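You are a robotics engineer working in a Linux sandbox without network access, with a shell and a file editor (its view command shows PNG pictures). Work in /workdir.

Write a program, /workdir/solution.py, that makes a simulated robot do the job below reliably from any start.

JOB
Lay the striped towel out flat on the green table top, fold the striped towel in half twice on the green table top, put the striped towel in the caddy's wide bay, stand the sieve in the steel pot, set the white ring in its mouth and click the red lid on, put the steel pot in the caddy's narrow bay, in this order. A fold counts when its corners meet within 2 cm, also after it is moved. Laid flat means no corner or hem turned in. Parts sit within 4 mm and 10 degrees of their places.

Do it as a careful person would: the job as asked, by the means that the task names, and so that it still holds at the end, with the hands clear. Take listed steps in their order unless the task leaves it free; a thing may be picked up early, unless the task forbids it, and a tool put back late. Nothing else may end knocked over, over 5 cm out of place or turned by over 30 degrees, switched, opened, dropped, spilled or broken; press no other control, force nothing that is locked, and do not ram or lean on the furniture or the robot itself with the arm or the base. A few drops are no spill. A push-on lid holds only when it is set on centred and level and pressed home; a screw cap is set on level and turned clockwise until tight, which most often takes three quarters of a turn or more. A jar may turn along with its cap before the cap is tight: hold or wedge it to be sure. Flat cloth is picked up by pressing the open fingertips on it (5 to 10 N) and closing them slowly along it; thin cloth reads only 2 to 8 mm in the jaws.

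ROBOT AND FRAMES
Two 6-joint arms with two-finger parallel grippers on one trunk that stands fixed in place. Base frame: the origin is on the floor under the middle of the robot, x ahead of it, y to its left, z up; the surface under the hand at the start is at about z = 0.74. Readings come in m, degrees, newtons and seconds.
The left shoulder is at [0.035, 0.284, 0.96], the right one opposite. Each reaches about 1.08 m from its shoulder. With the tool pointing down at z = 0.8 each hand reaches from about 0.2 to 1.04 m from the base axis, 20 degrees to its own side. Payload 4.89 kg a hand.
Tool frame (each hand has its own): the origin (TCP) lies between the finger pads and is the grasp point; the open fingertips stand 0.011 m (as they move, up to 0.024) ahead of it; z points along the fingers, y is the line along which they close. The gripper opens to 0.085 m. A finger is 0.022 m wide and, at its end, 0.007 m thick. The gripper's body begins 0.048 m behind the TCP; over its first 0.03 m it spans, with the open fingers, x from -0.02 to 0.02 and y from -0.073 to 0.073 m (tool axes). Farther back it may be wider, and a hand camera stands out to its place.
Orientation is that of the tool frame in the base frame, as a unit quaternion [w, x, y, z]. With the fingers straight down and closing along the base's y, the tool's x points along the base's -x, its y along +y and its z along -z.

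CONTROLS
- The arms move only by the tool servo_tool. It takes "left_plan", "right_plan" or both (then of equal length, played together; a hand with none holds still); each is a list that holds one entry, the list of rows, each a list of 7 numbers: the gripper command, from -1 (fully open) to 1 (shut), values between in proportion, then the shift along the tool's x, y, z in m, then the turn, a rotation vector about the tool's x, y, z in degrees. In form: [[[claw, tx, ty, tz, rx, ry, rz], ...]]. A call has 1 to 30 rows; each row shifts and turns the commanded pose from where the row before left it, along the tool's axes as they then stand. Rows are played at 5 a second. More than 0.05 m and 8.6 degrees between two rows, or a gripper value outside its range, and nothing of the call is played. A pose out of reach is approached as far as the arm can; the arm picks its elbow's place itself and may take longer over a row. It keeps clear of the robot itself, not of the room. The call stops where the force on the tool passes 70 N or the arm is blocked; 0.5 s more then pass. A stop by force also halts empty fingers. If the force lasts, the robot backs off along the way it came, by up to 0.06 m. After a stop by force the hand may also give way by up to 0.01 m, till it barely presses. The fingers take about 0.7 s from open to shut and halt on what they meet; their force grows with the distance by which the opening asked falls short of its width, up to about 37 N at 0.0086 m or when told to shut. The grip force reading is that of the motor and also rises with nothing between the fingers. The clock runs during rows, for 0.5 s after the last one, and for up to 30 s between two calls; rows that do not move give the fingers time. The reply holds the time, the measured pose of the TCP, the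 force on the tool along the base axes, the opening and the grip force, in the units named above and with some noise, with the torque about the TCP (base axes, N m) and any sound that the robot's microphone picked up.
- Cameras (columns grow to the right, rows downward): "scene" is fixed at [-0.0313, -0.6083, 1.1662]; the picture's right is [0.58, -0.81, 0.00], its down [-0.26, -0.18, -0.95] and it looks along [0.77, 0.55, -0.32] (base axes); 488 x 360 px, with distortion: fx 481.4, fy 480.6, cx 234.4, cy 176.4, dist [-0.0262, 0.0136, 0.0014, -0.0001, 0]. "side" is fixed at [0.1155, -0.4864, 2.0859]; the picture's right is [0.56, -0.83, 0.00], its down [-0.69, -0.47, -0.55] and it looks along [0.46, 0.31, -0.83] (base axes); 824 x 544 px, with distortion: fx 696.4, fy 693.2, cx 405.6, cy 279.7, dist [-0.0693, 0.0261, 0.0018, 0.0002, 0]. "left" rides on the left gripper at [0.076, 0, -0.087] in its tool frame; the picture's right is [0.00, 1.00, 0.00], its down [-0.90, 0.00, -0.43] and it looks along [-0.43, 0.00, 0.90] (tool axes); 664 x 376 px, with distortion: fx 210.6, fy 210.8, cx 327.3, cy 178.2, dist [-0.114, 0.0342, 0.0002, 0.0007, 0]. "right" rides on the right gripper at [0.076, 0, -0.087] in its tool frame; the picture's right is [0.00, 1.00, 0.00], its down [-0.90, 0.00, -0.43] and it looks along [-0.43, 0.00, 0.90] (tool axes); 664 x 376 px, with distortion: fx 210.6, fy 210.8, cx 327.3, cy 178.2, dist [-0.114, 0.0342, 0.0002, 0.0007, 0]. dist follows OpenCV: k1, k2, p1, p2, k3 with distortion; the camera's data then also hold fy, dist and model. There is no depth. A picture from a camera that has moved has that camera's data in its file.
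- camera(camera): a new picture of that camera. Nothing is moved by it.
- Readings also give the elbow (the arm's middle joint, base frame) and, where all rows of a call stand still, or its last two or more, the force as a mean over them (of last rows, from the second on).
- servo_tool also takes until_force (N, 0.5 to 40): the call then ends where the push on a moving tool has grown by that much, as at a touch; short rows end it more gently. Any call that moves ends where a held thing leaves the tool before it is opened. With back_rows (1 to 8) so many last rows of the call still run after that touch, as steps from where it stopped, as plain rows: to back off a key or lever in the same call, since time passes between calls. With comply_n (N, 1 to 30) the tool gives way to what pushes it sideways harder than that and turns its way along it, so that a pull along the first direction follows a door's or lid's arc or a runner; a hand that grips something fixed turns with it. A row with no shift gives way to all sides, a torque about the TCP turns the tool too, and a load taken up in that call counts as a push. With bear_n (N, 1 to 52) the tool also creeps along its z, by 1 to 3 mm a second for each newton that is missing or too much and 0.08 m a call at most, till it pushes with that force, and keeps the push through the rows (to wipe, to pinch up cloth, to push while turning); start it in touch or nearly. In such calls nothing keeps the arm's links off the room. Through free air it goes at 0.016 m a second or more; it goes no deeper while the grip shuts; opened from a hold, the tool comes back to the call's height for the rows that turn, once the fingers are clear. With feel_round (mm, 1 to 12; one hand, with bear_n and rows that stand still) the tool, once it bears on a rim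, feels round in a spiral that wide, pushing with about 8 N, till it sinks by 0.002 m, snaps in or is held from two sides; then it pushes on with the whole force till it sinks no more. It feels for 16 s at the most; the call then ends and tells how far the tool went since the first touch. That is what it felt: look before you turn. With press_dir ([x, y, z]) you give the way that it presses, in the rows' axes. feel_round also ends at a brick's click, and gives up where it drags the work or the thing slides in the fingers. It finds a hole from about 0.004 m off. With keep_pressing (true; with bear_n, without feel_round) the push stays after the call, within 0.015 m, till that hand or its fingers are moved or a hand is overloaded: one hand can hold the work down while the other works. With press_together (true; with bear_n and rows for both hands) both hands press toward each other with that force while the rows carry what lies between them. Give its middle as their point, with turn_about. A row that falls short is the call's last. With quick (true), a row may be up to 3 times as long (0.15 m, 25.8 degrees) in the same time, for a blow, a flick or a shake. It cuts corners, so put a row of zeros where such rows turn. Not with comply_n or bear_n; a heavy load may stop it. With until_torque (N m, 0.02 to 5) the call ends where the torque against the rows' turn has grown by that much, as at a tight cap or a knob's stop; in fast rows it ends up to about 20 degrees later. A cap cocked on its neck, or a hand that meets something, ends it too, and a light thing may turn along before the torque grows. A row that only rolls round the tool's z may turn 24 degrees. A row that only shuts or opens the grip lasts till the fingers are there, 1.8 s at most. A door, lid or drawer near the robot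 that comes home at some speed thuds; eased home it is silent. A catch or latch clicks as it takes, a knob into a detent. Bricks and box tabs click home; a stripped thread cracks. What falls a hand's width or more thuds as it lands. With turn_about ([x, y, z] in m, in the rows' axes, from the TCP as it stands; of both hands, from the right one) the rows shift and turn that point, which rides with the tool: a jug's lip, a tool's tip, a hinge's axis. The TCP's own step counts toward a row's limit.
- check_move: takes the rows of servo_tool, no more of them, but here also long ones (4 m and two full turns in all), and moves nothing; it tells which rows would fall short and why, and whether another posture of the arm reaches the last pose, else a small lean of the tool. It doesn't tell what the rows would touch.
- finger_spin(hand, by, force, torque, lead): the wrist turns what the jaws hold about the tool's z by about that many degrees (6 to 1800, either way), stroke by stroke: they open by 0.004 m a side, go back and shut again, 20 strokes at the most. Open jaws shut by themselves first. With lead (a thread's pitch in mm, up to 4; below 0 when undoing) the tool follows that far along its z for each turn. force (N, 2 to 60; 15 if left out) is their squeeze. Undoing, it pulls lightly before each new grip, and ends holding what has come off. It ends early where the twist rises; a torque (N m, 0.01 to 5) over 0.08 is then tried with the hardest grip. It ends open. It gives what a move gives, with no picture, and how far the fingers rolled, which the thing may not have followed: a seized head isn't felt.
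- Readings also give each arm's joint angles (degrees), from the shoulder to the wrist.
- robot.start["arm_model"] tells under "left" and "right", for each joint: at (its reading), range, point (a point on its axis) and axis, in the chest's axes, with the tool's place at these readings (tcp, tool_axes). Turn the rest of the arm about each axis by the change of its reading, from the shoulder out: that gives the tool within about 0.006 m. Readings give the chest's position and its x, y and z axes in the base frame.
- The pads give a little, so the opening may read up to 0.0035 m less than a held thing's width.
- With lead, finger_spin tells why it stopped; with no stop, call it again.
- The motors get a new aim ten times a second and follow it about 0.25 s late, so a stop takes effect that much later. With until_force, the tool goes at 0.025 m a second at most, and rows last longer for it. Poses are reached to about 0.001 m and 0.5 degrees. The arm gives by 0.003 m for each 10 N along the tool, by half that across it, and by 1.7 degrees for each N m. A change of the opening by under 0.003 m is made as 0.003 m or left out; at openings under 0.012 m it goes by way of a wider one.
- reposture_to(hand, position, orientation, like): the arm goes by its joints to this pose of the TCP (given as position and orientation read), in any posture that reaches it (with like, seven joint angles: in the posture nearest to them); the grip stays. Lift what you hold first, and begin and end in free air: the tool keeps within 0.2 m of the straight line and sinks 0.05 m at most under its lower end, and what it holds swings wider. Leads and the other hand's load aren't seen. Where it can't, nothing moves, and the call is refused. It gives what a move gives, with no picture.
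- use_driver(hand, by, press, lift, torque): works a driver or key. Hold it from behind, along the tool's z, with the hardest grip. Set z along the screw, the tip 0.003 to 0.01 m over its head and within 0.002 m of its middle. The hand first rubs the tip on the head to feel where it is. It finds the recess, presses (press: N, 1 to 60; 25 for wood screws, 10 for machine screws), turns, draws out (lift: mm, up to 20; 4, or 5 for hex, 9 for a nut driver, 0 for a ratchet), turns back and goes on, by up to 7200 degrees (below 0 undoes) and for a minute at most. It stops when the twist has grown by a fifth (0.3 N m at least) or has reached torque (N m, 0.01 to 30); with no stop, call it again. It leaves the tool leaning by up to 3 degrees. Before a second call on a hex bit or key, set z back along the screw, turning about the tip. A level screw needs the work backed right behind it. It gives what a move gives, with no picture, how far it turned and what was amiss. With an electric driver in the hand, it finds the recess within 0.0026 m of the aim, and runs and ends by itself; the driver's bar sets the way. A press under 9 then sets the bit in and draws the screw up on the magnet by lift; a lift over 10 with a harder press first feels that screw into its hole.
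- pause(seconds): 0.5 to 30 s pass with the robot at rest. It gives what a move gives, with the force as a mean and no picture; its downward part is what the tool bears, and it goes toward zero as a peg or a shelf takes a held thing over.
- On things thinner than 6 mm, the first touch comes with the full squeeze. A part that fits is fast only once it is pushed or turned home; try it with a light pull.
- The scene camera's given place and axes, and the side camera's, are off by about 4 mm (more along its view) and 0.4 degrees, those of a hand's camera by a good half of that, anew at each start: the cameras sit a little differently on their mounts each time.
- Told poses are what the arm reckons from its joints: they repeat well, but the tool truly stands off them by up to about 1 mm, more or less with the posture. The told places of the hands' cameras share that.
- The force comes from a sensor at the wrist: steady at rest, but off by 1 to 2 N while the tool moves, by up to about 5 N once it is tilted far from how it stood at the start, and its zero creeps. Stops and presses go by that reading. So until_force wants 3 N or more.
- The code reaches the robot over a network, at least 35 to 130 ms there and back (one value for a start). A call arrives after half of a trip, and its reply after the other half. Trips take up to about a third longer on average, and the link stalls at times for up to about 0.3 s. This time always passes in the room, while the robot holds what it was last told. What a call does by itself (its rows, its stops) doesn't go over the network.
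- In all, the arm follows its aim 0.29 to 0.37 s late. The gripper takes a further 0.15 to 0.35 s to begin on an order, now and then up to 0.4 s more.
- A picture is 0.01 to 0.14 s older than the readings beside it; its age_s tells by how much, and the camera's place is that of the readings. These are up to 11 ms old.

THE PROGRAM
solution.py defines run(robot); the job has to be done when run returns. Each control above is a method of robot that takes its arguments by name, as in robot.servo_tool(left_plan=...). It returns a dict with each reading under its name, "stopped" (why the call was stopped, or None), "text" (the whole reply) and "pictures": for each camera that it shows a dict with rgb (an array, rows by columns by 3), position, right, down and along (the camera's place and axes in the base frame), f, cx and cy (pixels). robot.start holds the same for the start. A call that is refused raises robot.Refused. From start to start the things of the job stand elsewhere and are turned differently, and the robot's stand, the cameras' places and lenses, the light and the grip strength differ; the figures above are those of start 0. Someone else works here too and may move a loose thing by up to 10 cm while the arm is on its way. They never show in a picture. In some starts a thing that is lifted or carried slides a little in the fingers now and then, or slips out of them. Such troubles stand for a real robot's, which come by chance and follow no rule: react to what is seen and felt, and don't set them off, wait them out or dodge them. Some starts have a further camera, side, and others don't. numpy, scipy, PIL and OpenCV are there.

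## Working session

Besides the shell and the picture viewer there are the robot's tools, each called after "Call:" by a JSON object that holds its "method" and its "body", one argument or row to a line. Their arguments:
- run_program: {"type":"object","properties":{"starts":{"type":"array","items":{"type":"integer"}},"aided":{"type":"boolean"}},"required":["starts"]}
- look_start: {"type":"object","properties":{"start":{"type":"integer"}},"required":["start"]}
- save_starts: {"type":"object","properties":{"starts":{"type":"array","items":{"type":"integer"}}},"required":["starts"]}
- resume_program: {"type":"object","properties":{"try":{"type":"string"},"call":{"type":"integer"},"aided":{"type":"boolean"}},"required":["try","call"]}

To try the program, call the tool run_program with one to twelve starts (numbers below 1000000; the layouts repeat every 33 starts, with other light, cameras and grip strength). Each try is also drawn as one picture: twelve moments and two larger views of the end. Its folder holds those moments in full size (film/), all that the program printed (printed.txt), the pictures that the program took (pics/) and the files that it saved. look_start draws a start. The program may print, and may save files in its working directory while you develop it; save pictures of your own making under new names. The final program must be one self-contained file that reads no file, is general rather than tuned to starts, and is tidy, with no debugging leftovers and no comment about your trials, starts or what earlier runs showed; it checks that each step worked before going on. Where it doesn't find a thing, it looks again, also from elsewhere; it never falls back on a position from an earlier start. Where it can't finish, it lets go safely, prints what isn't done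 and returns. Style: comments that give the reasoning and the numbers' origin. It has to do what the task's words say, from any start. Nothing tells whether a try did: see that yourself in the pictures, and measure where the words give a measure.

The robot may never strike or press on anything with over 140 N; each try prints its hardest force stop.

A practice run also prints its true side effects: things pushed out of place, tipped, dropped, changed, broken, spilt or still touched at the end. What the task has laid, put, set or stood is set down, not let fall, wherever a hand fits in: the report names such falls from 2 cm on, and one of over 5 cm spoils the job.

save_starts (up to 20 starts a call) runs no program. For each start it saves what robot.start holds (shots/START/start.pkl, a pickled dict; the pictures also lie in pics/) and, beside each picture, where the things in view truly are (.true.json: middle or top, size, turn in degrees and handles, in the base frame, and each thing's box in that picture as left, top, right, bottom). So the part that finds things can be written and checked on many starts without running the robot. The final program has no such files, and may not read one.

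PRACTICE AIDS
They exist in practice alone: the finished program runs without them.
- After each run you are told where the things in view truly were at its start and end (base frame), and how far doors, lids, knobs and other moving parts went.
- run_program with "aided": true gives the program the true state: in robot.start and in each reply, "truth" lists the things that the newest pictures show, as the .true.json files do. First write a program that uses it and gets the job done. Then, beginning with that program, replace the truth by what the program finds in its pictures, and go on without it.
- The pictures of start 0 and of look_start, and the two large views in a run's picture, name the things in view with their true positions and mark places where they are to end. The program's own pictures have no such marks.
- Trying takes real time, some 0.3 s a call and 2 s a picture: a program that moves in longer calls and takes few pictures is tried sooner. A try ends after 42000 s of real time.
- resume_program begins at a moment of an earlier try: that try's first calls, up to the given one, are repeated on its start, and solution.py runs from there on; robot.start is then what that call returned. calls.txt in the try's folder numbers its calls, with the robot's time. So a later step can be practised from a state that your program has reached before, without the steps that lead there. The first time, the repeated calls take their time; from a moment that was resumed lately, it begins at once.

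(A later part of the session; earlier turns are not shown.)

```bash
cd /workdir; sed -n 25,85p src/d_towel.py; cat dev/e3.py dev/x1.py dev/p2.py dev/build.py dev/l.sh dev/util.py dev/fake.py dev/seq.py dev/mont.py
```

```text
class Pinch:
    """A place to pinch cloth. The inner finger comes down at `anchor` and stays there, so that the
    rest of the towel isn't pulled; the other comes down further along `outward` and sweeps in."""

    def __init__(self, hand, anchor, outward, opening=PINCH, slack=45):
        self.hand, self.anchor, self.opening = hand, np.asarray(anchor, float), opening
        best = radial(hand, anchor) + wrap(bearing(outward) - 90 - radial(hand, anchor), 180)
        self.lean = None
        # Where reach is short, the closing line is turned so that the lean is away from the shoulder.
        for given in range(0, slack + 1, 5):
            self.yaw = best + np.sign(radial(hand, anchor) - best) * given
            self.lean = table_lean(hand, anchor, self.yaw)
            if self.lean is not None:
                break
        side = heading(self.yaw + 90)
        self.outward = side if side @ outward > 0 else -side

    def possible(self):
        return self.lean is not None


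class TowelJob:
    def __init__(self, arms):
        self.arms = arms
        self.front = self.right = self.left = None      # the free part of the table

    # ---- looking

    def look(self, near, hand="left", height=1.05, park=True):
        """The towel as seen from above. `near` is about where its middle is."""
        arms = self.arms
        for attempt in range(4):
            # The picture is clear of the fingers from 0.19 behind the TCP to 0.18 ahead of it.
            ways = {hand: [To(*carry_pose(hand, at(near, height)), OPEN)]}
            if park:
                ways.update({h: [PARKED[h]] for h in HANDS if h != hand})
            arms.move(ways, quick=True)
            towel = Towel(Map(arms.picture(hand)))
            dbg_towel(towel)  #DBG
            if towel.found and (towel.whole or attempt == 3 or not park):
                return towel
            if towel.found:
                near = (towel.rim.min(0) + towel.rim.max(0)) / 2
                near[0] = min(near[0] - 0.02 * attempt, 0.92)
            height += 0.04
        raise Trouble("the towel wasn't found on the table")

    def survey(self):
        """Finds the towel, the table's front edge and the free stretch between the other things."""
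        views = [Map(self.arms.robot.start["pictures"][h]) for h in HANDS]
        seen = [t for t in map(Towel, views) if t.found]
        near = max(seen, key=lambda t: t.area).centre if seen else np.array([0.85, 0.2])
        near = np.array([0.8, 0.2]) if RESUME else near  #DBG
        towel = self.look(np.array([min(near[0] - 0.06, 0.86), near[1]]))
        fronts = []
        for view in views + [towel.view]:
            strip = view.table & (np.abs(view.xy[..., 1] - towel.centre[1]) < 0.2)
            rows = np.flatnonzero(strip.sum(1) > view.px(0.15))
            if len(rows) and view.seen[max(rows[0] - 4, 0)].any():
                # From in front of the table, its 3 cm edge face is seen too, and drawn too near.
                edge = view.place([rows[0], 0])[0]
def run(robot):
    rng=np.random.default_rng(int(abs(robot.start['left_position'][0])*1e4)+1)
    VAR.update(close=int(rng.choice([3,6])),rounds=4,drop=0.008,letgo=0.04,roll1=int(rng.choice([0,35,65])),w2=float(rng.choice([0.03,0.06])))
    k=int(rng.integers(2)); VAR.update(lean2=[0,20][k],roll2=[0,35][k])
    log(VAR)
    arms=Arms(robot); job=TowelJob(arms)
    try:
        t=job.spread(job.survey()); log('FLAT')
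        job.fold_lengthwise(t); t=job.look(job.middle-[0.04,0],height=1.0); log('FOLD1')
        job.fold_across(t); t=job.look(job.middle-[0.04,0.08],height=0.98); log('FOLD2')
    except Trouble as e: log('TROUBLE',e)
def corners_true(arms):
    arms.picture('scene')
    c=np.array(_DBG['truth']['striped towel']['own_corners'])[:,:2]
    out=[]
    for i in range(4):
        S=unit(c[[1,0,3,2][i]]-c[i]); L=unit(c[[3,2,1,0][i]]-c[i]); out.append(Corner(c[i],S,L,1))
    m=c.mean(0)
    pick=lambda sx,sy:max(out,key=lambda k:(k.xy-m)@[sx,sy])
    return {'near':(pick(-1,1),pick(-1,-1)),'far':(pick(1,1),pick(1,-1))}
def variant(h,c,v):
    d,w,o,lat={'A':(c.long,.045,.010,.013*c.short),'B':(c.long,.045,-.004,.013*c.short),'C':(c.inward,.045,.012,0),
               'D':(c.short,.04,-.004,.015*c.long),'E':(c.short,.04,.008,.015*c.long),'G':(c.long,.025,-.004,.013*c.short),'H':(c.inward,.035,-.004,0)}[v]
    return Pinch(h,c.xy+lat+(o+w)*d,-d,w)
def trial(job,cs,vs):
    arms=job.arms; ps=[variant(h,c,v) for h,c,v in zip(HANDS,cs,vs)]
    log('TRIAL',vs,[(p.yaw,p.lean) for p in ps])
    pics=lambda:[arms.picture(h) for h in HANDS]
    job.pinch(*ps); pics()
    base={h:arms.pose(h)[0] for h in HANDS}; inn=at(unit(cs[0].short+cs[1].short),0)
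    arms.move({h:[To(base[h]+0.1*UP+0.03*inn,rows=4),To(rows=2)] for h in HANDS}); pics()
    arms.move({h:[To(base[h]+0.02*UP,rows=4),To(base[h]+0.002*UP,rows=2)] for h in HANDS})
    arms.move({p.hand:[To(rows=3),To(base[p.hand]+at(p.outward,0)*(p.opening+0.005)/2,opening=p.opening+0.005,rows=5),To(rows=2)] for p in ps},bear_n=4); pics()
    arms.move({h:[To(base[h]+0.05*UP,rows=3)] for h in HANDS}); pics()
    arms.move({h:[To(base[h]+0.12*UP)] for h in HANDS})
def run(robot):
    VAR.update(close=5)
    arms=Arms(robot); job=TowelJob(arms)
    for side,vs in (('near','AB'),('far','CD'),('near','EG')):
        trial(job,corners_true(arms)[side],vs)
    job.look(np.array([0.78,0.17]))
def run(robot):
    _DBG['notowel']=True
    arms=Arms(robot); job=PotJob(arms)
    try: arms.move({"left":[PARKED["left"]]},quick=True); job.assemble(); job.stow(); log('DONE')
    except Trouble as e: log('TROUBLE',e)
import sys,re
final='final' in sys.argv
main=[a for a in sys.argv[1:] if a.endswith('.py')] or ['src/y_main.py']
import glob
parts=sorted(f for f in glob.glob('/workdir/src/[0a-x]_*.py'))+main+([] if final else ['/workdir/src/z_debug.py'])
s=''
for f in parts:
    t=open(f).read()
    if final: t=''.join(l for l in t.splitlines(True) if not l.rstrip().endswith('#DBG'))
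    s+=t.rstrip('\n')+'\n\n\n'
s=s.rstrip('\n')+'\n'
compile(s,'solution.py','exec'); open('/workdir/solution.py','w').write(s); print(len(s.splitlines()),'lines')
#!/bin/bash
grep -v "\] cam " runs/$1/log.txt | sed 's/ e=\[[^]]*\]//g; s/; the commanded.*//; s/ stops so far.*//; s/the force on the tool changed by as much as was asked/FORCE/; s/{.quick.: [A-Za-z]*}//' | cut -c1-${2:-200}
import json,glob,pickle,cv2,numpy as np,os
def load_src(*names):
    g={}
    for n in names: exec(compile(open('/workdir/src/'+n).read(),n,'exec'),g)
    return g
def loadpic(f):
    c=json.load(open(f[:-4]+'.json')); c={k:(np.array(v) if isinstance(v,list) else v) for k,v in c.items()}
    c['rgb']=cv2.imread(f)[:,:,::-1].copy(); return c
def tile(ims,cols):
    H=max(i.shape[0] for i in ims);W=max(i.shape[1] for i in ims); t=[]
    for i in ims: c=np.zeros((H,W,3),np.uint8); c[:i.shape[0],:i.shape[1]]=i; t.append(c)
    while len(t)%cols: t.append(np.zeros((H,W,3),np.uint8))
    return np.vstack([np.hstack(t[i:i+cols]) for i in range(0,len(t),cols)])
# dry run: a stub robot that plays rows kinematically and returns canned pictures (catches crashes only)
import sys; sys.path.insert(0,'dev')
from util import *
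from scipy.spatial.transform import Rotation
class Fake:
    class Refused(Exception): pass
    def __init__(s,start,pics):
        s.start=pickle.load(open(f'/workdir/shots/{start}/start.pkl','rb')); s.r=dict(s.start); s.pics=list(pics)
    def servo_tool(s,**k):
        r=dict(s.r); 
        for h in('left','right'):
            if h+'_plan' in k:
                p=np.array(r[h+'_position']); q=r[h+'_orientation']; R=Rotation.from_quat([*q[1:],q[0]]); m=3 if k.get('quick') else 1
                assert 1<=len(k[h+'_plan'][0])<=30
                for row in k[h+'_plan'][0]:
                    assert np.linalg.norm(row[1:4])<=0.05*m and np.linalg.norm(row[4:])<=8.6*m and abs(row[0])<=1
                    p=p+R.apply(row[1:4]); R=R*Rotation.from_rotvec(row[4:],degrees=True)
                q=R.as_quat(); r[h+'_position']=p.round(4).tolist(); r[h+'_orientation']=[q[3],*q[:3]]; r[h+'_gripper_width']=max(0.003,round((1-row[0])*0.0425,4)); n=len(k[h+'_plan'][0])
        r['time_s']=round(r['time_s']+0.2*n+0.5,1); s.r=r; return r
    def pause(s,seconds): return s.r
    def camera(s,camera):
        f=s.pics.pop(0) if len(s.pics)>1 else s.pics[0]
        return dict(s.r,pictures={camera:loadpic(f)})
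if __name__=='__main__':
    g={}; exec(compile(open('/workdir/solution.py').read(),'/workdir/solution.py','exec'),g)
    pics=[os.path.abspath(f) for f in sys.argv[2:]]
    os.makedirs('/tmp/fake',exist_ok=True); os.chdir('/tmp/fake'); open('log.txt','w')
    g['run'](Fake(int(sys.argv[1]),pics))
import sys,glob,cv2,numpy as np
sys.path.insert(0,'dev'); from util import tile
sc=float(sys.argv[1]); cols=int(sys.argv[2]); rows=[]
for d in sys.argv[3:]:
    ims=[]
    for f in sorted(glob.glob(f'runs/{d}/v*.png')):
        im=cv2.resize(cv2.imread(f),None,fx=sc,fy=sc,interpolation=cv2.INTER_AREA)
        cv2.putText(im,d.split('start')[-1],(im.shape[1]-45,14),0,0.45,(255,255,255),1); ims.append(im)
    if ims: rows.append(tile(ims,cols))
cv2.imwrite('dev/m.png',np.vstack(rows))
import sys,cv2,numpy as np,glob,os
# usage: mont.py out cols scale files...
out,cols,sc=sys.argv[1],int(sys.argv[2]),float(sys.argv[3]); fs=sys.argv[4:]
ims=[cv2.imread(f) for f in fs]
W=int(max(i.shape[1] for i in ims[:1])*sc); H=int(max(i.shape[0] for i in ims[:1])*sc)
t=[]
for f,i in zip(fs,ims):
    k=min(W/i.shape[1],H/i.shape[0]); j=cv2.resize(i,None,fx=k,fy=k,interpolation=cv2.INTER_CUBIC if k>1 else cv2.INTER_AREA)[:H,:W]
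    c=np.zeros((H,W,3),np.uint8); c[:j.shape[0],:j.shape[1]]=j
    lab=(f.split('/')[1] if f.startswith('runs') and len(set(x.split('/')[1] for x in fs))>1 else '')+' '+os.path.basename(f)[:-4]
    cv2.putText(c,lab,(3,14),0,0.45,(0,0,0),3); cv2.putText(c,lab,(3,14),0,0.45,(0,255,255),1); t.append(c)
while len(t)%cols: t.append(np.zeros((H,W,3),np.uint8))
cv2.imwrite(out,np.vstack([np.hstack(t[i:i+cols]) for i in range(0,len(t),cols)]))
```

```bash
cd /workdir; cat src/e_parts_see.py src/f_parts.py; ls runs; ls runs/005_start16 runs/005_start16/*
```

```text
# ----------------------------------------------------------------------------------------------
# Seeing the round parts and the caddy
# ----------------------------------------------------------------------------------------------

class Part:
    """A round part. `face` is the height of the circle that outlines it from above, `width` what
    the jaws close on, and `bite` how far the fingertips go down past its top."""

    def __init__(self, name, radius, face, height, width, bite):
        self.name, self.radius, self.face = name, radius, face
        self.height, self.width, self.bite = height, width, bite


# Measured on the parts. The sieve is held by its knob; the ring by its 8 mm flange alone, so that
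# the fingertips stay over the pot's rim.
SIEVE = Part("sieve", 0.019, 0.006, 0.049, 0.012, 0.007)
RING = Part("ring", 0.024, 0.014, 0.014, 0.048, 0.0065)
LID = Part("lid", 0.027, 0.021, 0.021, 0.054, 0.015)
POT = Part("pot", 0.024, 0.056, 0.056, 0.048, 0.025)

# The caddy's outer size, rim and floor heights, and its divider and bays as offsets from its middle.
CADDY_SIZE, CADDY_RIM, CADDY_FLOOR = 0.26, 0.032, 0.005
DIVIDER, NARROW_BAY, WIDE_BAY = 0.0525, 0.09, -0.037


# The right hand works no further left than this, well away from the parked left one.
RIGHT_HANDS_SIDE = 0.15


def around(xy, half):
    return xy[0] - half, xy[0] + half, xy[1] - half, xy[1] + half


def band_share(view, layer, inner, outer):
    """For every place, the share of the band between two radii round it that lies on the layer."""
    n = int(view.px(outer)) + 1
    r = np.hypot(*np.mgrid[-n:n + 1, -n:n + 1]) * view.cell
    kernel = ((r >= inner) & (r <= outer)).astype(np.float32)
    share = cv2.filter2D(layer.astype(np.float32), -1, kernel / kernel.sum(), borderType=cv2.BORDER_CONSTANT)
    return np.clip(share, 0, 1)


def spot(picture, part, foot=TABLE_Z):
    """Where a part with its foot at that height is, to about 2 mm, or None.

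    It is a disc of its own size and colour. The ring is light and has a hole. The pot has a grey rim
    round whatever it mirrors. Glare may bleach the sieve's disc, but some brass always shows.
    """
    view = Map(picture, foot + part.face, around(picture["position"], 0.33), 0.0015)
    grey = view.seen & (view.green > -0.9) & (view.green < 0.55) & (np.abs(view.warm) < 0.33)
    other = view.seen & ~view.table & ~view.red
    colour, r = {SIEVE: other, POT: other, LID: view.seen & view.red, RING: grey & (view.light > -0.1)}[part], part.radius

    def share(layer, inner, outer, enough=1.0):
        return np.minimum(1, band_share(view, layer, inner, outer) / enough)

    score = share(colour, r - 0.0045, r - 0.0015) * share(~(grey if part is POT else colour), r + 0.002, r + 0.007)
    score *= share(~colour, 0, 0.45 * r, 0.3) if part is RING else share(colour, 0, 0.45 * r) ** 3
    if part is POT:
        score *= share(grey, r - 0.003, r - 0.001)
    if part is SIEVE:
        score *= share(view.brass, 0, 0.03, 0.03)
    if part is not LID:
        score *= share(view.table, r + 0.002, r + 0.012, 0.6)
    best = np.unravel_index(score.argmax(), score.shape)
    return view.place(best) if score[best] > 0.5 else None


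def centre(picture, part, xy, foot=TABLE_Z):
    """The middle of the part's outline to about 0.2 mm, in a picture from right above it.

    Along each ray the edge is where the colour has gone half the way from the part's to the table's.
    The mix of channels is about zero for any grey, so that highlights on metal don't move the edge.
    """
    mix = cv2.GaussianBlur(picture["rgb"].astype(np.float32), (0, 0), 0.5) @ np.float32(
        [1, -0.9, 0] if part is SIEVE else [0.5, -1, 0.5])
    rays = np.array([heading(a) for a in range(0, 360, 4)])
    radii = part.radius + np.linspace(-0.003, 0.004, 36)
    for _ in range(3):
        points = np.dstack([xy + rays[:, None] * radii[:, None], np.full((len(rays), len(radii)), foot + part.face)])
        profile = cv2.remap(mix, np.nan_to_num(project(picture, points)).astype(np.float32), None, cv2.INTER_LINEAR)
        inside, outside = profile[:, :5].mean(1), profile[:, -6:].mean(1)
        step = np.maximum(inside - outside, 1e-3)
        edge = radii[0] + np.clip((profile - outside[:, None]) / step[:, None], 0, 1).mean(1) * np.ptp(radii)
        # Rays that end on the floor or on a neighbour have less contrast, and are left out.
        good = step > 0.5 * np.median(step)
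        model = np.column_stack([rays, np.ones(len(rays))])
        for _ in range(3):
            fit = np.linalg.lstsq(model[good], edge[good], rcond=None)[0]
            miss = np.abs(model @ fit - edge)
            good &= miss <= 3 * np.median(miss[good]) + 1e-4
        xy = xy + fit[:2]
    log('centre', part.name, xy, fit[2], good.mean(), miss[good].std())  #DBG
    return xy


class Caddy:
    """The caddy in a picture from above it: a brown square on the table, with a divider off its middle."""

    def __init__(self, picture):
        view = Map(picture, TABLE_Z + CADDY_RIM, (0.5, 1.26, -0.6, RIGHT_HANDS_SIDE + 0.1))
        wood = view.seen & (view.warm > 0.45) & (np.abs(view.green - 0.1) < 0.5) & view.top()
        squares = []
        for blob in blobs(grow(shrink(wood, 1), 1), 0.01 / view.cell ** 2):
            middle, size, angle = cv2.minAreaRect(outline(blob).astype(np.float32))
            squares.append((np.abs(np.array(size) * view.cell - CADDY_SIZE).max(), middle, angle))
        miss, middle, angle = min(squares, default=(1, None, None))
        log('caddy', miss)  #DBG
        self.found = bool(squares)
        self.whole = miss < 0.012
        if not self.found:
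            return
        self.centre = view.place(middle)
        offsets, along = np.meshgrid(DIVIDER + np.linspace(-0.014, 0.014, 15), np.linspace(-0.1, 0.1, 50))

        def ridge(side):
            """How strongly a light line with dark flanks runs across the caddy on that side."""
            xy = self.centre + offsets[..., None] * side + along[..., None] * across(side)
            return np.ptp(np.median(view.sample(view.light, xy), 0)) * (view.sample(wood, xy).mean() > 0.5)

        self.narrow_side = max((heading(angle + a) for a in range(0, 360, 90)), key=ridge)
        log('caddy', self.centre, self.narrow_side, np.array([ridge(heading(angle + a)) for a in range(0, 360, 90)]))  #DBG
        self.narrow_bay = self.centre + NARROW_BAY * self.narrow_side
        self.wide_bay = self.centre + WIDE_BAY * self.narrow_side

    def rim(self):
        corners = [self.centre + CADDY_SIZE / 2 ** 0.5 * heading(bearing(self.narrow_side) + a) for a in range(45, 406, 90)]
        return np.concatenate([np.linspace(a, b, 27) for a, b in zip(corners, corners[1:])])
# ----------------------------------------------------------------------------------------------
# Putting the pot together, with the right hand
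# ----------------------------------------------------------------------------------------------

EYE = np.array([0.076, 0.0, -0.087])    # the hand's camera in the tool frame
EYE_HEIGHT = 0.18                       # over what it measures; the held sieve then clears the pot by 3 cm

# Where each part's foot is once it is in place, over the pot's own foot: the sieve on the pot's floor,
# the ring with its skirt in the mouth, the lid over the ring.
SEAT = {SIEVE: 0.004, RING: 0.05, LID: 0.047}


class PotJob:
    def __init__(self, arms):
        self.arms = arms
        self.bias = np.zeros(2)         # the camera's error, along the tool's x and y
        self.seen_at = {}
        self.caddy = None
        self.top = POT                  # the uppermost part of the pot as far as it is built
        self.picture = self.load = None
        self.offset = self.sunk = 0.0
        self.snapped = False

    def go(self, *way, **options):
        whole = self.arms.move({"right": list(way)}, **options)
        self.snapped |= any(word in self.arms.heard() for word in ("snap", "click"))
        return whole

    def yaw(self):
        return 45 + wrap(bearing(self.arms.aim["right"][1][:, 1]) - 135)

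    def foot(self, part):
        return TABLE_Z + (SEAT.get(part, 0) if part is self.top else 0)

    # ---- looking

    def look_down(self, xy, z, yaw):
        """A picture with the camera right over xy at height z."""
        p, axes = carry_pose("right", (xy[0], min(xy[1], RIGHT_HANDS_SIDE), z) - hand_axes(yaw) @ EYE, yaw)
        now = self.arms.aim["right"][0]
        rise = [To(at(now, min(p[2], TABLE_Z + 0.14)))] if now[2] < min(p[2], TABLE_Z + 0.14) - 0.01 else []
        # A half turn is split, so that the wrist winds the way that it later unwinds.
        half = [To(axes=hand_axes((yaw + self.yaw()) / 2))] if abs(yaw - self.yaw()) > 150 else []
        self.go(*rise, *half, To(p, axes), To(), quick=not self.load)
        self.picture = self.arms.picture("right")
        return self.picture

    def find_caddy(self):
        """The caddy, seen from just inside its near wall: from there its outline is its rim alone."""
        guesses = [self.caddy] + [Caddy(self.arms.robot.start["pictures"][h]) for h in HANDS[::-1] if not self.caddy]
        places = [c.centre for c in guesses if c and c.found] + [(0.85, y) for y in (-0.25, 0.0)]
        for xy in places:
            for z in (1.12, 1.15):
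                caddy = Caddy(self.look_down(np.array(xy) - [0.1, 0], z, 0))
                if not caddy.found:
                    break
                self.caddy = caddy
                if caddy.whole and dist(caddy.centre, self.picture["position"][:2]) < 0.18:
                    return caddy
                xy = caddy.centre
        raise Trouble("the caddy wasn't found")

    def locate(self, part, yaw=None):
        """The part's middle, measured from right above it; it is searched for if it isn't where it was."""
        foot, yaw = self.foot(part), np.clip(self.yaw(), -90, 90) if yaw is None else yaw
        lookouts = [(0.68, -0.22), (0.7, -0.02), (0.66, -0.35), (0.8, -0.2), (0.78, 0.15)]
        xy = self.seen_at.get(part)
        for _ in range(12):
            if xy is not None:
                picture = self.look_down(xy, foot + part.face + EYE_HEIGHT, yaw)
            elif lookouts:
                picture = self.look_down(lookouts.pop(0), TABLE_Z + 0.32, 0)
            else:
                break
            close, xy = xy is not None, spot(picture, part, foot)
            if close and xy is not None and dist(xy, picture["position"][:2]) < 0.012:
                self.seen_at[part] = centre(picture, part, xy, foot) - hand_axes(yaw)[:2, :2] @ self.bias
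                dbg_part(part, self.seen_at[part])  #DBG
                return self.seen_at[part]
            if not close:
                for other in (SIEVE, RING, LID, POT):
                    place = spot(picture, other, self.foot(other))
                    self.seen_at[other] = self.seen_at.get(other) if place is None else place
        raise Trouble(f"the {part.name} wasn't found standing on the table")

    def calibrate(self):
        """The camera sits some 2 mm off its stated place. That error turns with the hand, so half the
        difference between two opposite looks at the pot gives it."""
        for _ in range(3):
            places = [self.locate(POT, yaw) for yaw in (-90, 90)]
            if dist(*places) < 0.016:
                self.bias = hand_axes(90)[:2, :2].T @ (places[1] - places[0]) / 2
                self.seen_at[POT] = np.mean(places, 0)
                log('bias', self.bias)  #DBG
                return
        raise Trouble("the pot didn't stay where it was seen")

    def clear_yaw(self, part, xy):
        """The closing line that keeps the fingers' links (6.5 cm to each side) clear of the neighbours."""
        things = [(p, 0) for p in self.caddy.rim()]
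        for other in (SIEVE, RING, LID, POT):
            place = spot(self.picture, other, self.foot(other))
            if place is not None and dist(place, xy) > 0.03:
                things.append((place, other.radius))

        def room(yaw):
            line = xy + np.outer(np.linspace(-0.055, 0.055, 12), heading(yaw + 90))
            gap = min(np.linalg.norm(line - p, axis=1).min() - r for p, r in things)
            return min(gap, 0.035) - 2e-5 * abs(yaw - self.yaw())

        return max(range(-90, 91, 10), key=room)

    # ---- handling

    def grip_height(self, part, foot):
        return foot + part.height - part.bite + tip_length(part.width)

    def height(self):
        return self.arms.pose("right")[0][2]

    def holds(self, part):
        """The pads give, so the opening reads up to 3.5 mm under the width."""
        return -0.005 < self.arms.width("right") - part.width < 0.002

    def home_in(self, xy, z):
        """Takes out what the rows' rounding has left; the arm doesn't answer to less than 0.6 mm."""
        miss = at(xy, z) - self.arms.pose("right")[0]
        if np.abs(miss[:2]).max() > 0.0006:
            self.go(To(self.arms.aim["right"][0] + 0.8 * miss))

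    def lower(self, z):
        """Goes straight down to z or to the first touch; True if there was no touch."""
        return self.go(To(self.arms.aim["right"][0] + (z - self.height()) * UP), until_force=4)

    def release(self, part):
        self.load = None
        # Inside the pot's 43 mm mouth the fingers have room to open by 5 mm.
        self.go(To(opening=part.width + (0.005 if part is SIEVE else 0.012)))
        self.go(To(at(self.arms.aim["right"][0], max(self.height() + 0.03, TABLE_Z + 0.11)), rows=3))

    def pick(self, part):
        xy = self.locate(part)
        axes, z = hand_axes(self.clear_yaw(part, xy)), self.grip_height(part, self.foot(part))
        above = z + part.bite + 0.007
        self.go(To(at(xy, max(z + 0.06, TABLE_Z + 0.11)), axes, part.width + 0.016), To(at(xy, above), rows=2), To())
        self.home_in(xy, above)
        if self.lower(z):
            self.go(To(opening=part.width + 0.003), To(opening=0), To())
            if self.holds(part):
                # The jaws centre the part along their closing line; across it, it stays where it was.
                p, axes = self.arms.pose("right")
                self.load, self.offset = part, (xy - p[:2]) @ axes[:2, 0]
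                self.sunk = z - p[2]
                return True
        self.release(part)
        return False

    def put_back(self, part):
        """Stands the held part where it was taken from."""
        xy, z = self.seen_at[part], self.grip_height(part, self.foot(part))
        self.go(To(at(self.arms.aim["right"][0], TABLE_Z + 0.15)), To(at(xy, TABLE_Z + 0.15)), To(at(xy, z + 0.02)))
        self.lower(z - 0.015)
        self.release(part)

    def set_on(self, part):
        """Lowers the held part onto the pot; True if it has gone down to its seat."""
        xy = self.locate(self.top)
        if not self.holds(part):
            return False
        xy = xy - self.offset * self.arms.aim["right"][1][:2, 0]
        seat = self.grip_height(part, TABLE_Z + SEAT[part]) - self.sunk
        above = self.grip_height(part, self.foot(self.top) + self.top.height + 0.005)
        self.go(To(at(xy, above + 0.015)), To(at(xy, above), rows=2), To())
        self.home_in(xy, above)
        if part is SIEVE:
            # The fingers thicken 7 mm above their tips and would jam in the mouth, so they stop 4 mm
            # inside it, and the sieve settles the last 6 mm by itself.
            self.lower(seat + 0.006)
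            log('gap', part.name, self.height() - seat)  #DBG
            return self.holds(part) and self.height() - seat < 0.01
        self.lower(seat - 0.004)
        log('gap', part.name, self.height() - seat)  #DBG
        # The play is under half a millimetre, so the way in is mostly found by feel; the lid has to
        # find it twice, over the ring and over the pot's rim.
        for _ in range(3):
            if self.holds(part) and 0.004 < self.height() - seat < 0.02:
                self.go(To(rows=5), bear_n=8, feel_round=3)
                log('gap felt', part.name, self.height() - seat)  #DBG
        return self.holds(part) and self.height() - seat < 0.004

    def press(self, newtons):
        """Bears down, then takes back the arm's give of 0.3 mm for each newton."""
        self.go(To(rows=6), bear_n=newtons)
        self.go(To(self.arms.aim["right"][0] + 0.0003 * newtons * UP))

    def touch_top(self, opening, newtons):
        """Presses the fingertips on the uppermost part; gives how far it stands over its seat."""
        xy = self.seen_at[self.top]
        z = self.foot(self.top) + self.top.height + tip_length(opening)
        self.go(To(at(xy, z + 0.04), opening=opening), To(rows=4), To(at(xy, z + 0.012)))
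        self.lower(z - 0.004)
        self.press(newtons)
        proud = self.height() - z
        log('proud', self.top.name, proud)  #DBG
        self.go(To(at(xy, z + 0.04)))
        return proud

    def fit(self, part, under):
        """Takes a part to its seat on the part under it, and checks it there."""
        for _ in range(6):
            if self.load is not part and not self.pick(part):
                continue
            self.top, self.snapped = under, False
            if not self.set_on(part):
                self.put_back(part) if self.holds(part) else self.release(part)
                continue
            if part is LID:
                # It begins to slide in the jaws at about 30 N; more is given with the fingertips.
                self.press(22)
            self.release(part)
            if part is SIEVE:
                xy = self.locate(POT)
                knob = Map(self.picture, TABLE_Z + SEAT[SIEVE] + SIEVE.height, around(xy, 0.006), 0.0005)
                log('knob', (knob.warm > 0.27).mean())  #DBG
                if (knob.warm > 0.27).mean() > 0.3:
                    return
                continue
            self.top, self.seen_at[part] = part, self.seen_at[under]
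            self.locate(part)
            # Opened by 32 mm, the fingertips stand on the ring's flange.
            if part is RING and self.touch_top(0.032, 8) < 0.002:
                return
            if part is LID and (self.snapped or self.touch_top(0, 50) < 0.002):
                return
        raise Trouble(f"the {part.name} isn't seated")

    def assemble(self):
        self.find_caddy()
        self.calibrate()
        for part, under in ((SIEVE, POT), (RING, POT), (LID, RING)):
            self.fit(part, under)
            dbg_parts(self.arms)  #DBG

    def stow(self):
        """Lifts the pot by its lid, which also tries the lid, and stands it in the narrow bay."""
        foot = TABLE_Z + CADDY_FLOOR + SEAT[LID]
        for _ in range(4):
            caddy = self.find_caddy()
            if not self.pick(LID):
                continue
            floor = self.grip_height(LID, foot) - self.sunk
            xy, clear = caddy.narrow_bay - hand_axes(0)[:2, :2] @ self.bias, floor + CADDY_RIM + 0.01
            self.go(To(at(self.arms.aim["right"][0], clear), rows=3), To(at(xy, clear), rows=8), To())
            if not self.holds(LID):
                self.release(LID)
                continue
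            if self.lower(floor - 0.006):
                # Nothing has met the floor, so the lid has come off by itself.
                self.seen_at[RING] = self.seen_at[LID]
                self.fit(LID, RING)
                continue
            log('floor', self.height() - floor)  #DBG
            if self.height() > floor + 0.012:
                self.put_back(LID)
                continue
            self.release(LID)
            place = spot(self.look_down(xy, foot + LID.face + EYE_HEIGHT, self.yaw()), LID, foot)
            dbg_parts(self.arms)  #DBG
            if place is not None and abs((place - xy) @ caddy.narrow_side) < 0.015:
                return
        raise Trouble("the pot isn't in the narrow bay")
003_start0
004_start0
004_start10
004_start18
004_start2
004_start5
004_start8
005_start0
005_start1
005_start10
005_start16
005_start18
005_start2
005_start22
005_start26
005_start3
005_start31
005_start5
005_start8
006_start0
006_start7
007_start0
007_start1
007_start18
007_start2
008_start0
008_start1
008_start18
009_start0
009_start18
010_start0
010_start18
011_start0
011_start18
012_start1
012_start10
012_start16
012_start2
012_start22
012_start26
012_start3
012_start5
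013_start104
013_start105
013_start107
013_start108
013_start111
013_start112
013_start113
013_start114
013_start119
013_start2
014_start16
runs/005_start16/calls.txt
runs/005_start16/film.png
runs/005_start16/log.txt
runs/005_start16/printed.txt
runs/005_start16/solution.py
runs/005_start16/v002.png
runs/005_start16/v008.png
runs/005_start16/v017.png
runs/005_start16/v023.png
runs/005_start16/v031.png
runs/005_start16/v039.png

runs/005_start16:
calls.txt
film
film.png
log.txt
pics
printed.txt
solution.py
v002.png
v008.png
v017.png
v023.png
v031.png
v039.png

runs/005_start16/film:
00_0s.png
01_8s.png
02_19s.png
03_25s.png
04_32s.png
05_47s.png
06_52s.png
07_62s.png
08_68s.png
09_74s.png
10_88s.png
11_91s.png

runs/005_start16/pics:
000_left.json
000_left.png
000_right.json
000_right.png
000_scene.json
000_scene.png
000_side.json
000_side.png
002_left.json
002_left.png
010_right.json
010_right.png
023_left.json
023_left.png
031_left.json
031_left.png
042_left.json
042_left.png
053_left.json
053_left.png
```

View /workdir/start0/pics/000_side.png

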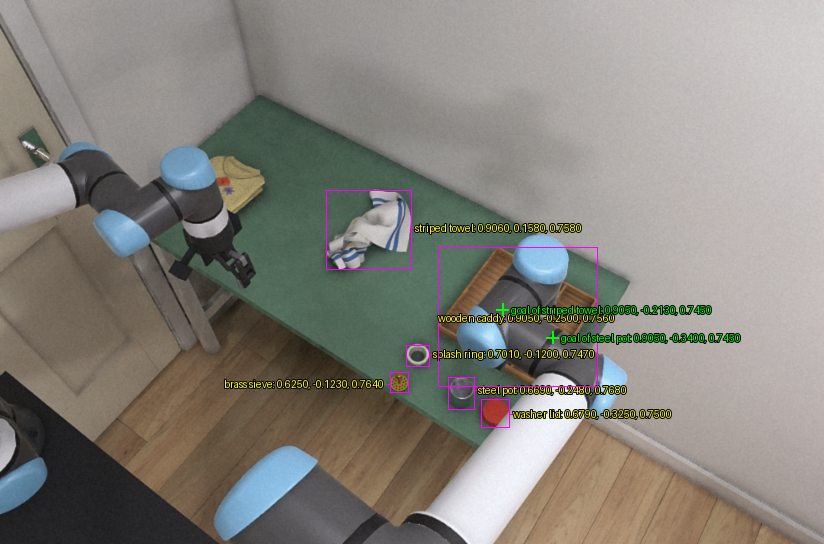

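```bash
cd /workdir; python3 dev/seq.py 0.5 8 005_start16 005_start0 005_start1 005_start10 005_start18 005_start2; python3 -c "
import cv2; print(cv2.imread('/workdir/dev/m.png').shape)"; cat runs/005_start16/calls.txt | head -60; tail -40 runs/005_start16/log.txt | cut -c1-260
```

```text
(1470, 2160, 3)
1 1.5 s servo_tool
2 1.7 s camera
3 3.5 s servo_tool
4 4.8 s servo_tool
5 7.8 s servo_tool
6 14.3 s servo_tool
7 16.1 s servo_tool
8 16.2 s camera
9 18.1 s servo_tool
10 19.4 s servo_tool
11 21.8 s servo_tool
12 25.1 s servo_tool
13 28.9 s servo_tool
14 32.4 s servo_tool
15 36.5 s servo_tool
16 39.2 s servo_tool
17 39.3 s camera
18 42.2 s servo_tool
19 43.7 s servo_tool
20 46.6 s servo_tool
21 49.3 s servo_tool
22 51.8 s servo_tool
23 51.9 s camera
24 54.8 s servo_tool
25 56.9 s servo_tool
26 59.3 s servo_tool
27 62.3 s servo_tool
28 65.8 s servo_tool
29 68.5 s servo_tool
30 70.9 s servo_tool
31 71.0 s camera
32 74.1 s servo_tool
33 75.4 s servo_tool
34 78.0 s servo_tool
35 81.1 s servo_tool
36 84.6 s servo_tool
37 88.2 s servo_tool
38 90.8 s servo_tool
39 90.9 s camera
[13] t=28.9 +3.8 2 rows {'until_force': 3.5} | l [0.5738, 0.4041, 1.052] e=[-0.4, -0.9, -3.0] F=[-0.1, -1.3, -0.5] w=0.0016 | r [0.574, -0.0655, 1.0523] e=[-0.2, -0.5, -2.7] F=[-0.4, 1.0, -0.6] w=0.0023
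span 0.47
[14] t=32.4 +3.5 14 rows  | l [0.899, 0.4037, 0.766] e=[-0.2, -1.3, -2.0] F=[-0.9, -0.6, 5.0] w=0.0016 | r [0.8996, -0.0653, 0.7675] e=[0.4, -0.3, -1.3] F=[-1.0, 0.6, 5.8] w=0.0023
[15] t=36.5 +4.1 10 rows  | l [0.8982, 0.4039, 0.8957] e=[-1.0, -1.1, -2.3] F=[-0.2, 0.0, 0.3] w=0.041 | r [0.8966, -0.066, 0.8969] e=[-1.0, -0.3, -1.8] F=[0.2, 0.2, 0.8] w=0.0406
[16] t=39.2 +2.7 5 rows {'quick': True} | l [0.7898, 0.1702, 1.0469] e=[0.6, 0.2, -3.1] F=[0.1, -0.3, 0.0] w=0.085 | r [0.6198, -0.2498, 1.0169] e=[-0.2, 0.2, -3.1] F=[-0.4, -0.3, -0.1] w=0.085
[17] cam left
   TRUE [[0.914, -0.08, 0.741], [0.72, 0.078, 0.741], [0.842, 0.412, 0.741], [0.831, 0.211, 0.743]] open 0.54 top 0.76 d01,23,03,12,02,13 [250, 201, 303, 356, 497, 173]
flat? [0.20090000331401825, 0.2623000144958496, 0.3628000020980835, 0.4821000099182129] [0.0113, 0.1261, 0.0112, 0.0081] 0.1261 [0.6434]
hem [0.8403, 0.414] [0.772, 0.006] [(np.float64(-9.50720139951016), 0), (np.float64(-9.507201399510166), 0)]
[18] t=42.2 +3.0 5 rows {'quick': True} | l [0.8489, 0.3878, 0.8357] e=[-0.5, -1.4, -2.6] F=[-0.4, 0.5, -0.7] w=0.0304 | r [0.7888, 0.0257, 0.837] e=[0.2, -0.8, -1.3] F=[0.0, 0.0, -0.4] w=0.03
[19] t=43.7 +1.5 3 rows  | l [0.8485, 0.3879, 0.7658] e=[-0.9, -1.3, -2.5] F=[-0.1, -0.7, 0.2] w=0.0304 | r [0.7883, 0.0254, 0.7669] e=[-0.3, -1.1, -1.4] F=[0.2, 0.0, 0.4] w=0.03
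[20] t=46.6 +2.9 8 rows {'bear_n': 7} | l [0.8467, 0.3729, 0.7656] e=[-0.2, -1.5, 1.3] F=[-0.4, 0.4, 7.3] w=0.0039 | r [0.7915, 0.0412, 0.7657] e=[0.4, -0.1, 1.4] F=[-0.6, -0.9, 7.0] w=0.0
[21] t=49.3 +2.7 10 rows  | l [0.8494, 0.3931, 0.8919] e=[-0.6, 0.5, -1.6] F=[-0.5, 0.1, -0.5] w=0.0402 | r [0.7877, 0.0209, 0.8914] e=[-0.5, -0.6, -2.2] F=[0.1, 0.1, -0.4] w=0.0402
[22] t=51.8 +2.5 4 rows {'quick': True} | l [0.7906, 0.1729, 1.0475] e=[1.4, 2.9, -2.5] F=[0.0, -0.4, 0.1] w=0.085 | r [0.6198, -0.2497, 1.017] e=[-0.2, 0.3, -3.0] F=[0.4, -0.2, 0.5] w=0.085
[23] cam left
   TRUE [[0.916, -0.079, 0.741], [0.719, 0.062, 0.741], [0.841, 0.415, 0.741], [0.826, 0.209, 0.742]] open 0.56 top 0.759 d01,23,03,12,02,13 [242, 207, 302, 373, 500, 182]
flat? [0.1808999925851822, 0.2563999891281128, 0.3788999915122986, 0.46790000796318054] [0.008, 0.1067, 0.0043, 0.0007] 0.1067 [1.0]
hem [0.8387, 0.414] [0.752, 0.006] [(np.float64(-12.00184945054651), 0), (np.float64(-12.001849450546537), 0)]
[24] t=54.8 +3.0 5 rows {'quick': True} | l [0.8459, 0.388, 0.8376] e=[-0.8, -0.8, -0.7] F=[0.2, 0.0, 0.2] w=0.0304 | r [0.7689, 0.0266, 0.8358] e=[-0.6, 0.8, -2.5] F=[-0.2, -0.1, 0.2] w=0.0304
[25] t=56.9 +2.1 3 rows  | l [0.8461, 0.3897, 0.7665] e=[-0.6, 0.9, -1.8] F=[0.1, -0.2, 0.2] w=0.0304 | r [0.7683, 0.026, 0.766] e=[-1.2, 0.2, -2.3] F=[-0.3, -0.1, 0.1] w=0.0304
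[26] t=59.3 +2.4 8 rows {'bear_n': 7} | l [0.8436, 0.3745, 0.7654] e=[0.0, 0.4, 1.1] F=[0.1, 0.5, 7.0] w=0.0031 | r [0.7718, 0.0406, 0.7655] e=[-0.8, 0.1, 1.2] F=[0.6, -0.7, 6.6] w=0.0016
[27] t=62.3 +3.0 10 rows  | l [0.9838, 0.3412, 1.0526] e=[-0.4, 0.6, -2.4] F=[0.4, -0.4, -0.4] w=0.0023 | r [0.9843, -0.0012, 1.0526] e=[0.1, -0.6, -2.4] F=[-0.5, 1.7, 0.3] w=0.0012
[28] t=65.8 +3.5 14 rows  | l [0.6583, 0.3406, 0.7674] e=[-0.9, 0.0, -0.6] F=[1.0, -0.1, 0.3] w=0.0023 | r [0.6592, -0.0015, 0.7662] e=[-0.0, -0.9, -1.8] F=[0.7, 0.3, 0.5] w=0.0 !! stopped in row 14 (right hand): the held thing left the tool; the commanded pos
[29] t=68.5 +2.7 10 rows  | l [0.6578, 0.361, 0.8973] e=[-0.2, 0.3, -0.1] F=[-0.1, 0.0, -0.2] w=0.0402 | r [0.6591, -0.0216, 0.896] e=[0.2, -0.1, -0.2] F=[0.4, 0.5, -0.1] w=0.0398
[30] t=70.9 +2.4 4 rows {'quick': True} | l [0.7898, 0.171, 1.0498] e=[0.6, 1.0, -0.2] F=[0.2, -0.4, 0.2] w=0.085 | r [0.6194, -0.2497, 1.0192] e=[-0.6, 0.3, -0.8] F=[-0.4, 0.7, -0.3] w=0.085
[31] cam left
   TRUE [[0.88, -0.049, 0.744], [0.76, 0.017, 0.75], [0.639, 0.36, 0.741], [0.908, 0.364, 0.741]] open 0.75 top 0.764 d01,23,03,12,02,13 [137, 269, 414, 364, 475, 377]
flat? [0.0020000000949949026, 0.2906999886035919, 0.41449999809265137, 0.49470001459121704] [0.0082, 0.0159, 0.0103, 0.0102] 0.0925 [1.0, 0.8594, 0.6417]
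hem [0.902, 0.366] [0.8788, -0.0491] [(np.float64(-3.2015965707177214), 0), (np.float64(-3.201596570717733), 0)]
[32] t=74.1 +3.2 5 rows {'quick': True} | l [0.8873, 0.344, 0.8381] e=[-0.4, 0.2, -0.2] F=[0.1, -0.3, -0.2] w=0.03 | r [0.8671, -0.0261, 0.8386] e=[0.0, -0.7, 0.3] F=[0.0, 0.6, 0.3] w=0.0304
[33] t=75.4 +1.3 3 rows  | l [0.8869, 0.344, 0.7681] e=[-0.8, 0.2, -0.2] F=[0.1, 0.3, 0.4] w=0.03 | r [0.8669, -0.0259, 0.7681] e=[-0.2, -0.5, -0.2] F=[0.0, -0.2, 0.7] w=0.0304
[34] t=78.0 +2.6 8 rows {'bear_n': 7} | l [0.8871, 0.3296, 0.7663] e=[0.2, 0.8, 2.0] F=[0.4, 1.2, 7.9] w=0.0035 | r [0.8678, -0.0099, 0.7659] e=[-0.1, 0.6, 1.6] F=[0.0, -0.5, 7.1] w=0.0035
[35] t=81.1 +3.1 11 rows  | l [0.5736, 0.3391, 1.0525] e=[-0.6, -0.8, -2.5] F=[0.3, 0.1, 0.3] w=0.002 | r [0.5743, -0.0003, 1.053] e=[0.1, -0.4, -2.0] F=[0.0, 0.1, 0.1] w=0.002
[36] t=84.6 +3.5 14 rows  | l [0.8992, 0.3393, 0.7657] e=[-0.0, -0.6, -2.3] F=[-0.7, 0.2, 3.7] w=0.002 | r [0.8996, -0.0009, 0.7692] e=[0.4, -1.0, -1.2] F=[-0.9, 0.9, 3.5] w=0.002
[37] t=88.2 +3.6 10 rows  | l [0.8988, 0.3591, 0.8953] e=[-0.4, -0.8, -2.7] F=[0.0, -0.2, 0.5] w=0.0406 | r [0.8934, -0.0236, 0.8958] e=[0.3, -0.6, -2.8] F=[-0.1, 0.3, -0.1] w=0.0402
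[38] t=90.8 +2.6 5 rows {'quick': True} | l [0.7908, 0.1713, 1.0462] e=[1.6, 1.3, -3.8] F=[-0.5, -0.1, -0.1] w=0.085 | r [0.621, -0.2496, 1.0187] e=[1.0, 0.4, -1.3] F=[-0.2, 0.5, 0.2] w=0.085
[39] cam left
   TRUE [[0.922, -0.032, 0.741], [0.648, -0.019, 0.741], [0.66, 0.385, 0.741], [0.921, 0.372, 0.741]] open 0.98 top 0.752 d01,23,03,12,02,13 [274, 261, 404, 404, 492, 477]
flat? [0.27730000019073486, 0.27900001406669617, 0.414000004529953, 0.4156999886035919] [0.0074, 0.0081, 0.0101, 0.0042] 0.0101 [0.8824, 0.8125, 0.7721, 0.5392]
TROUBLE the towel doesn't lie flat
```

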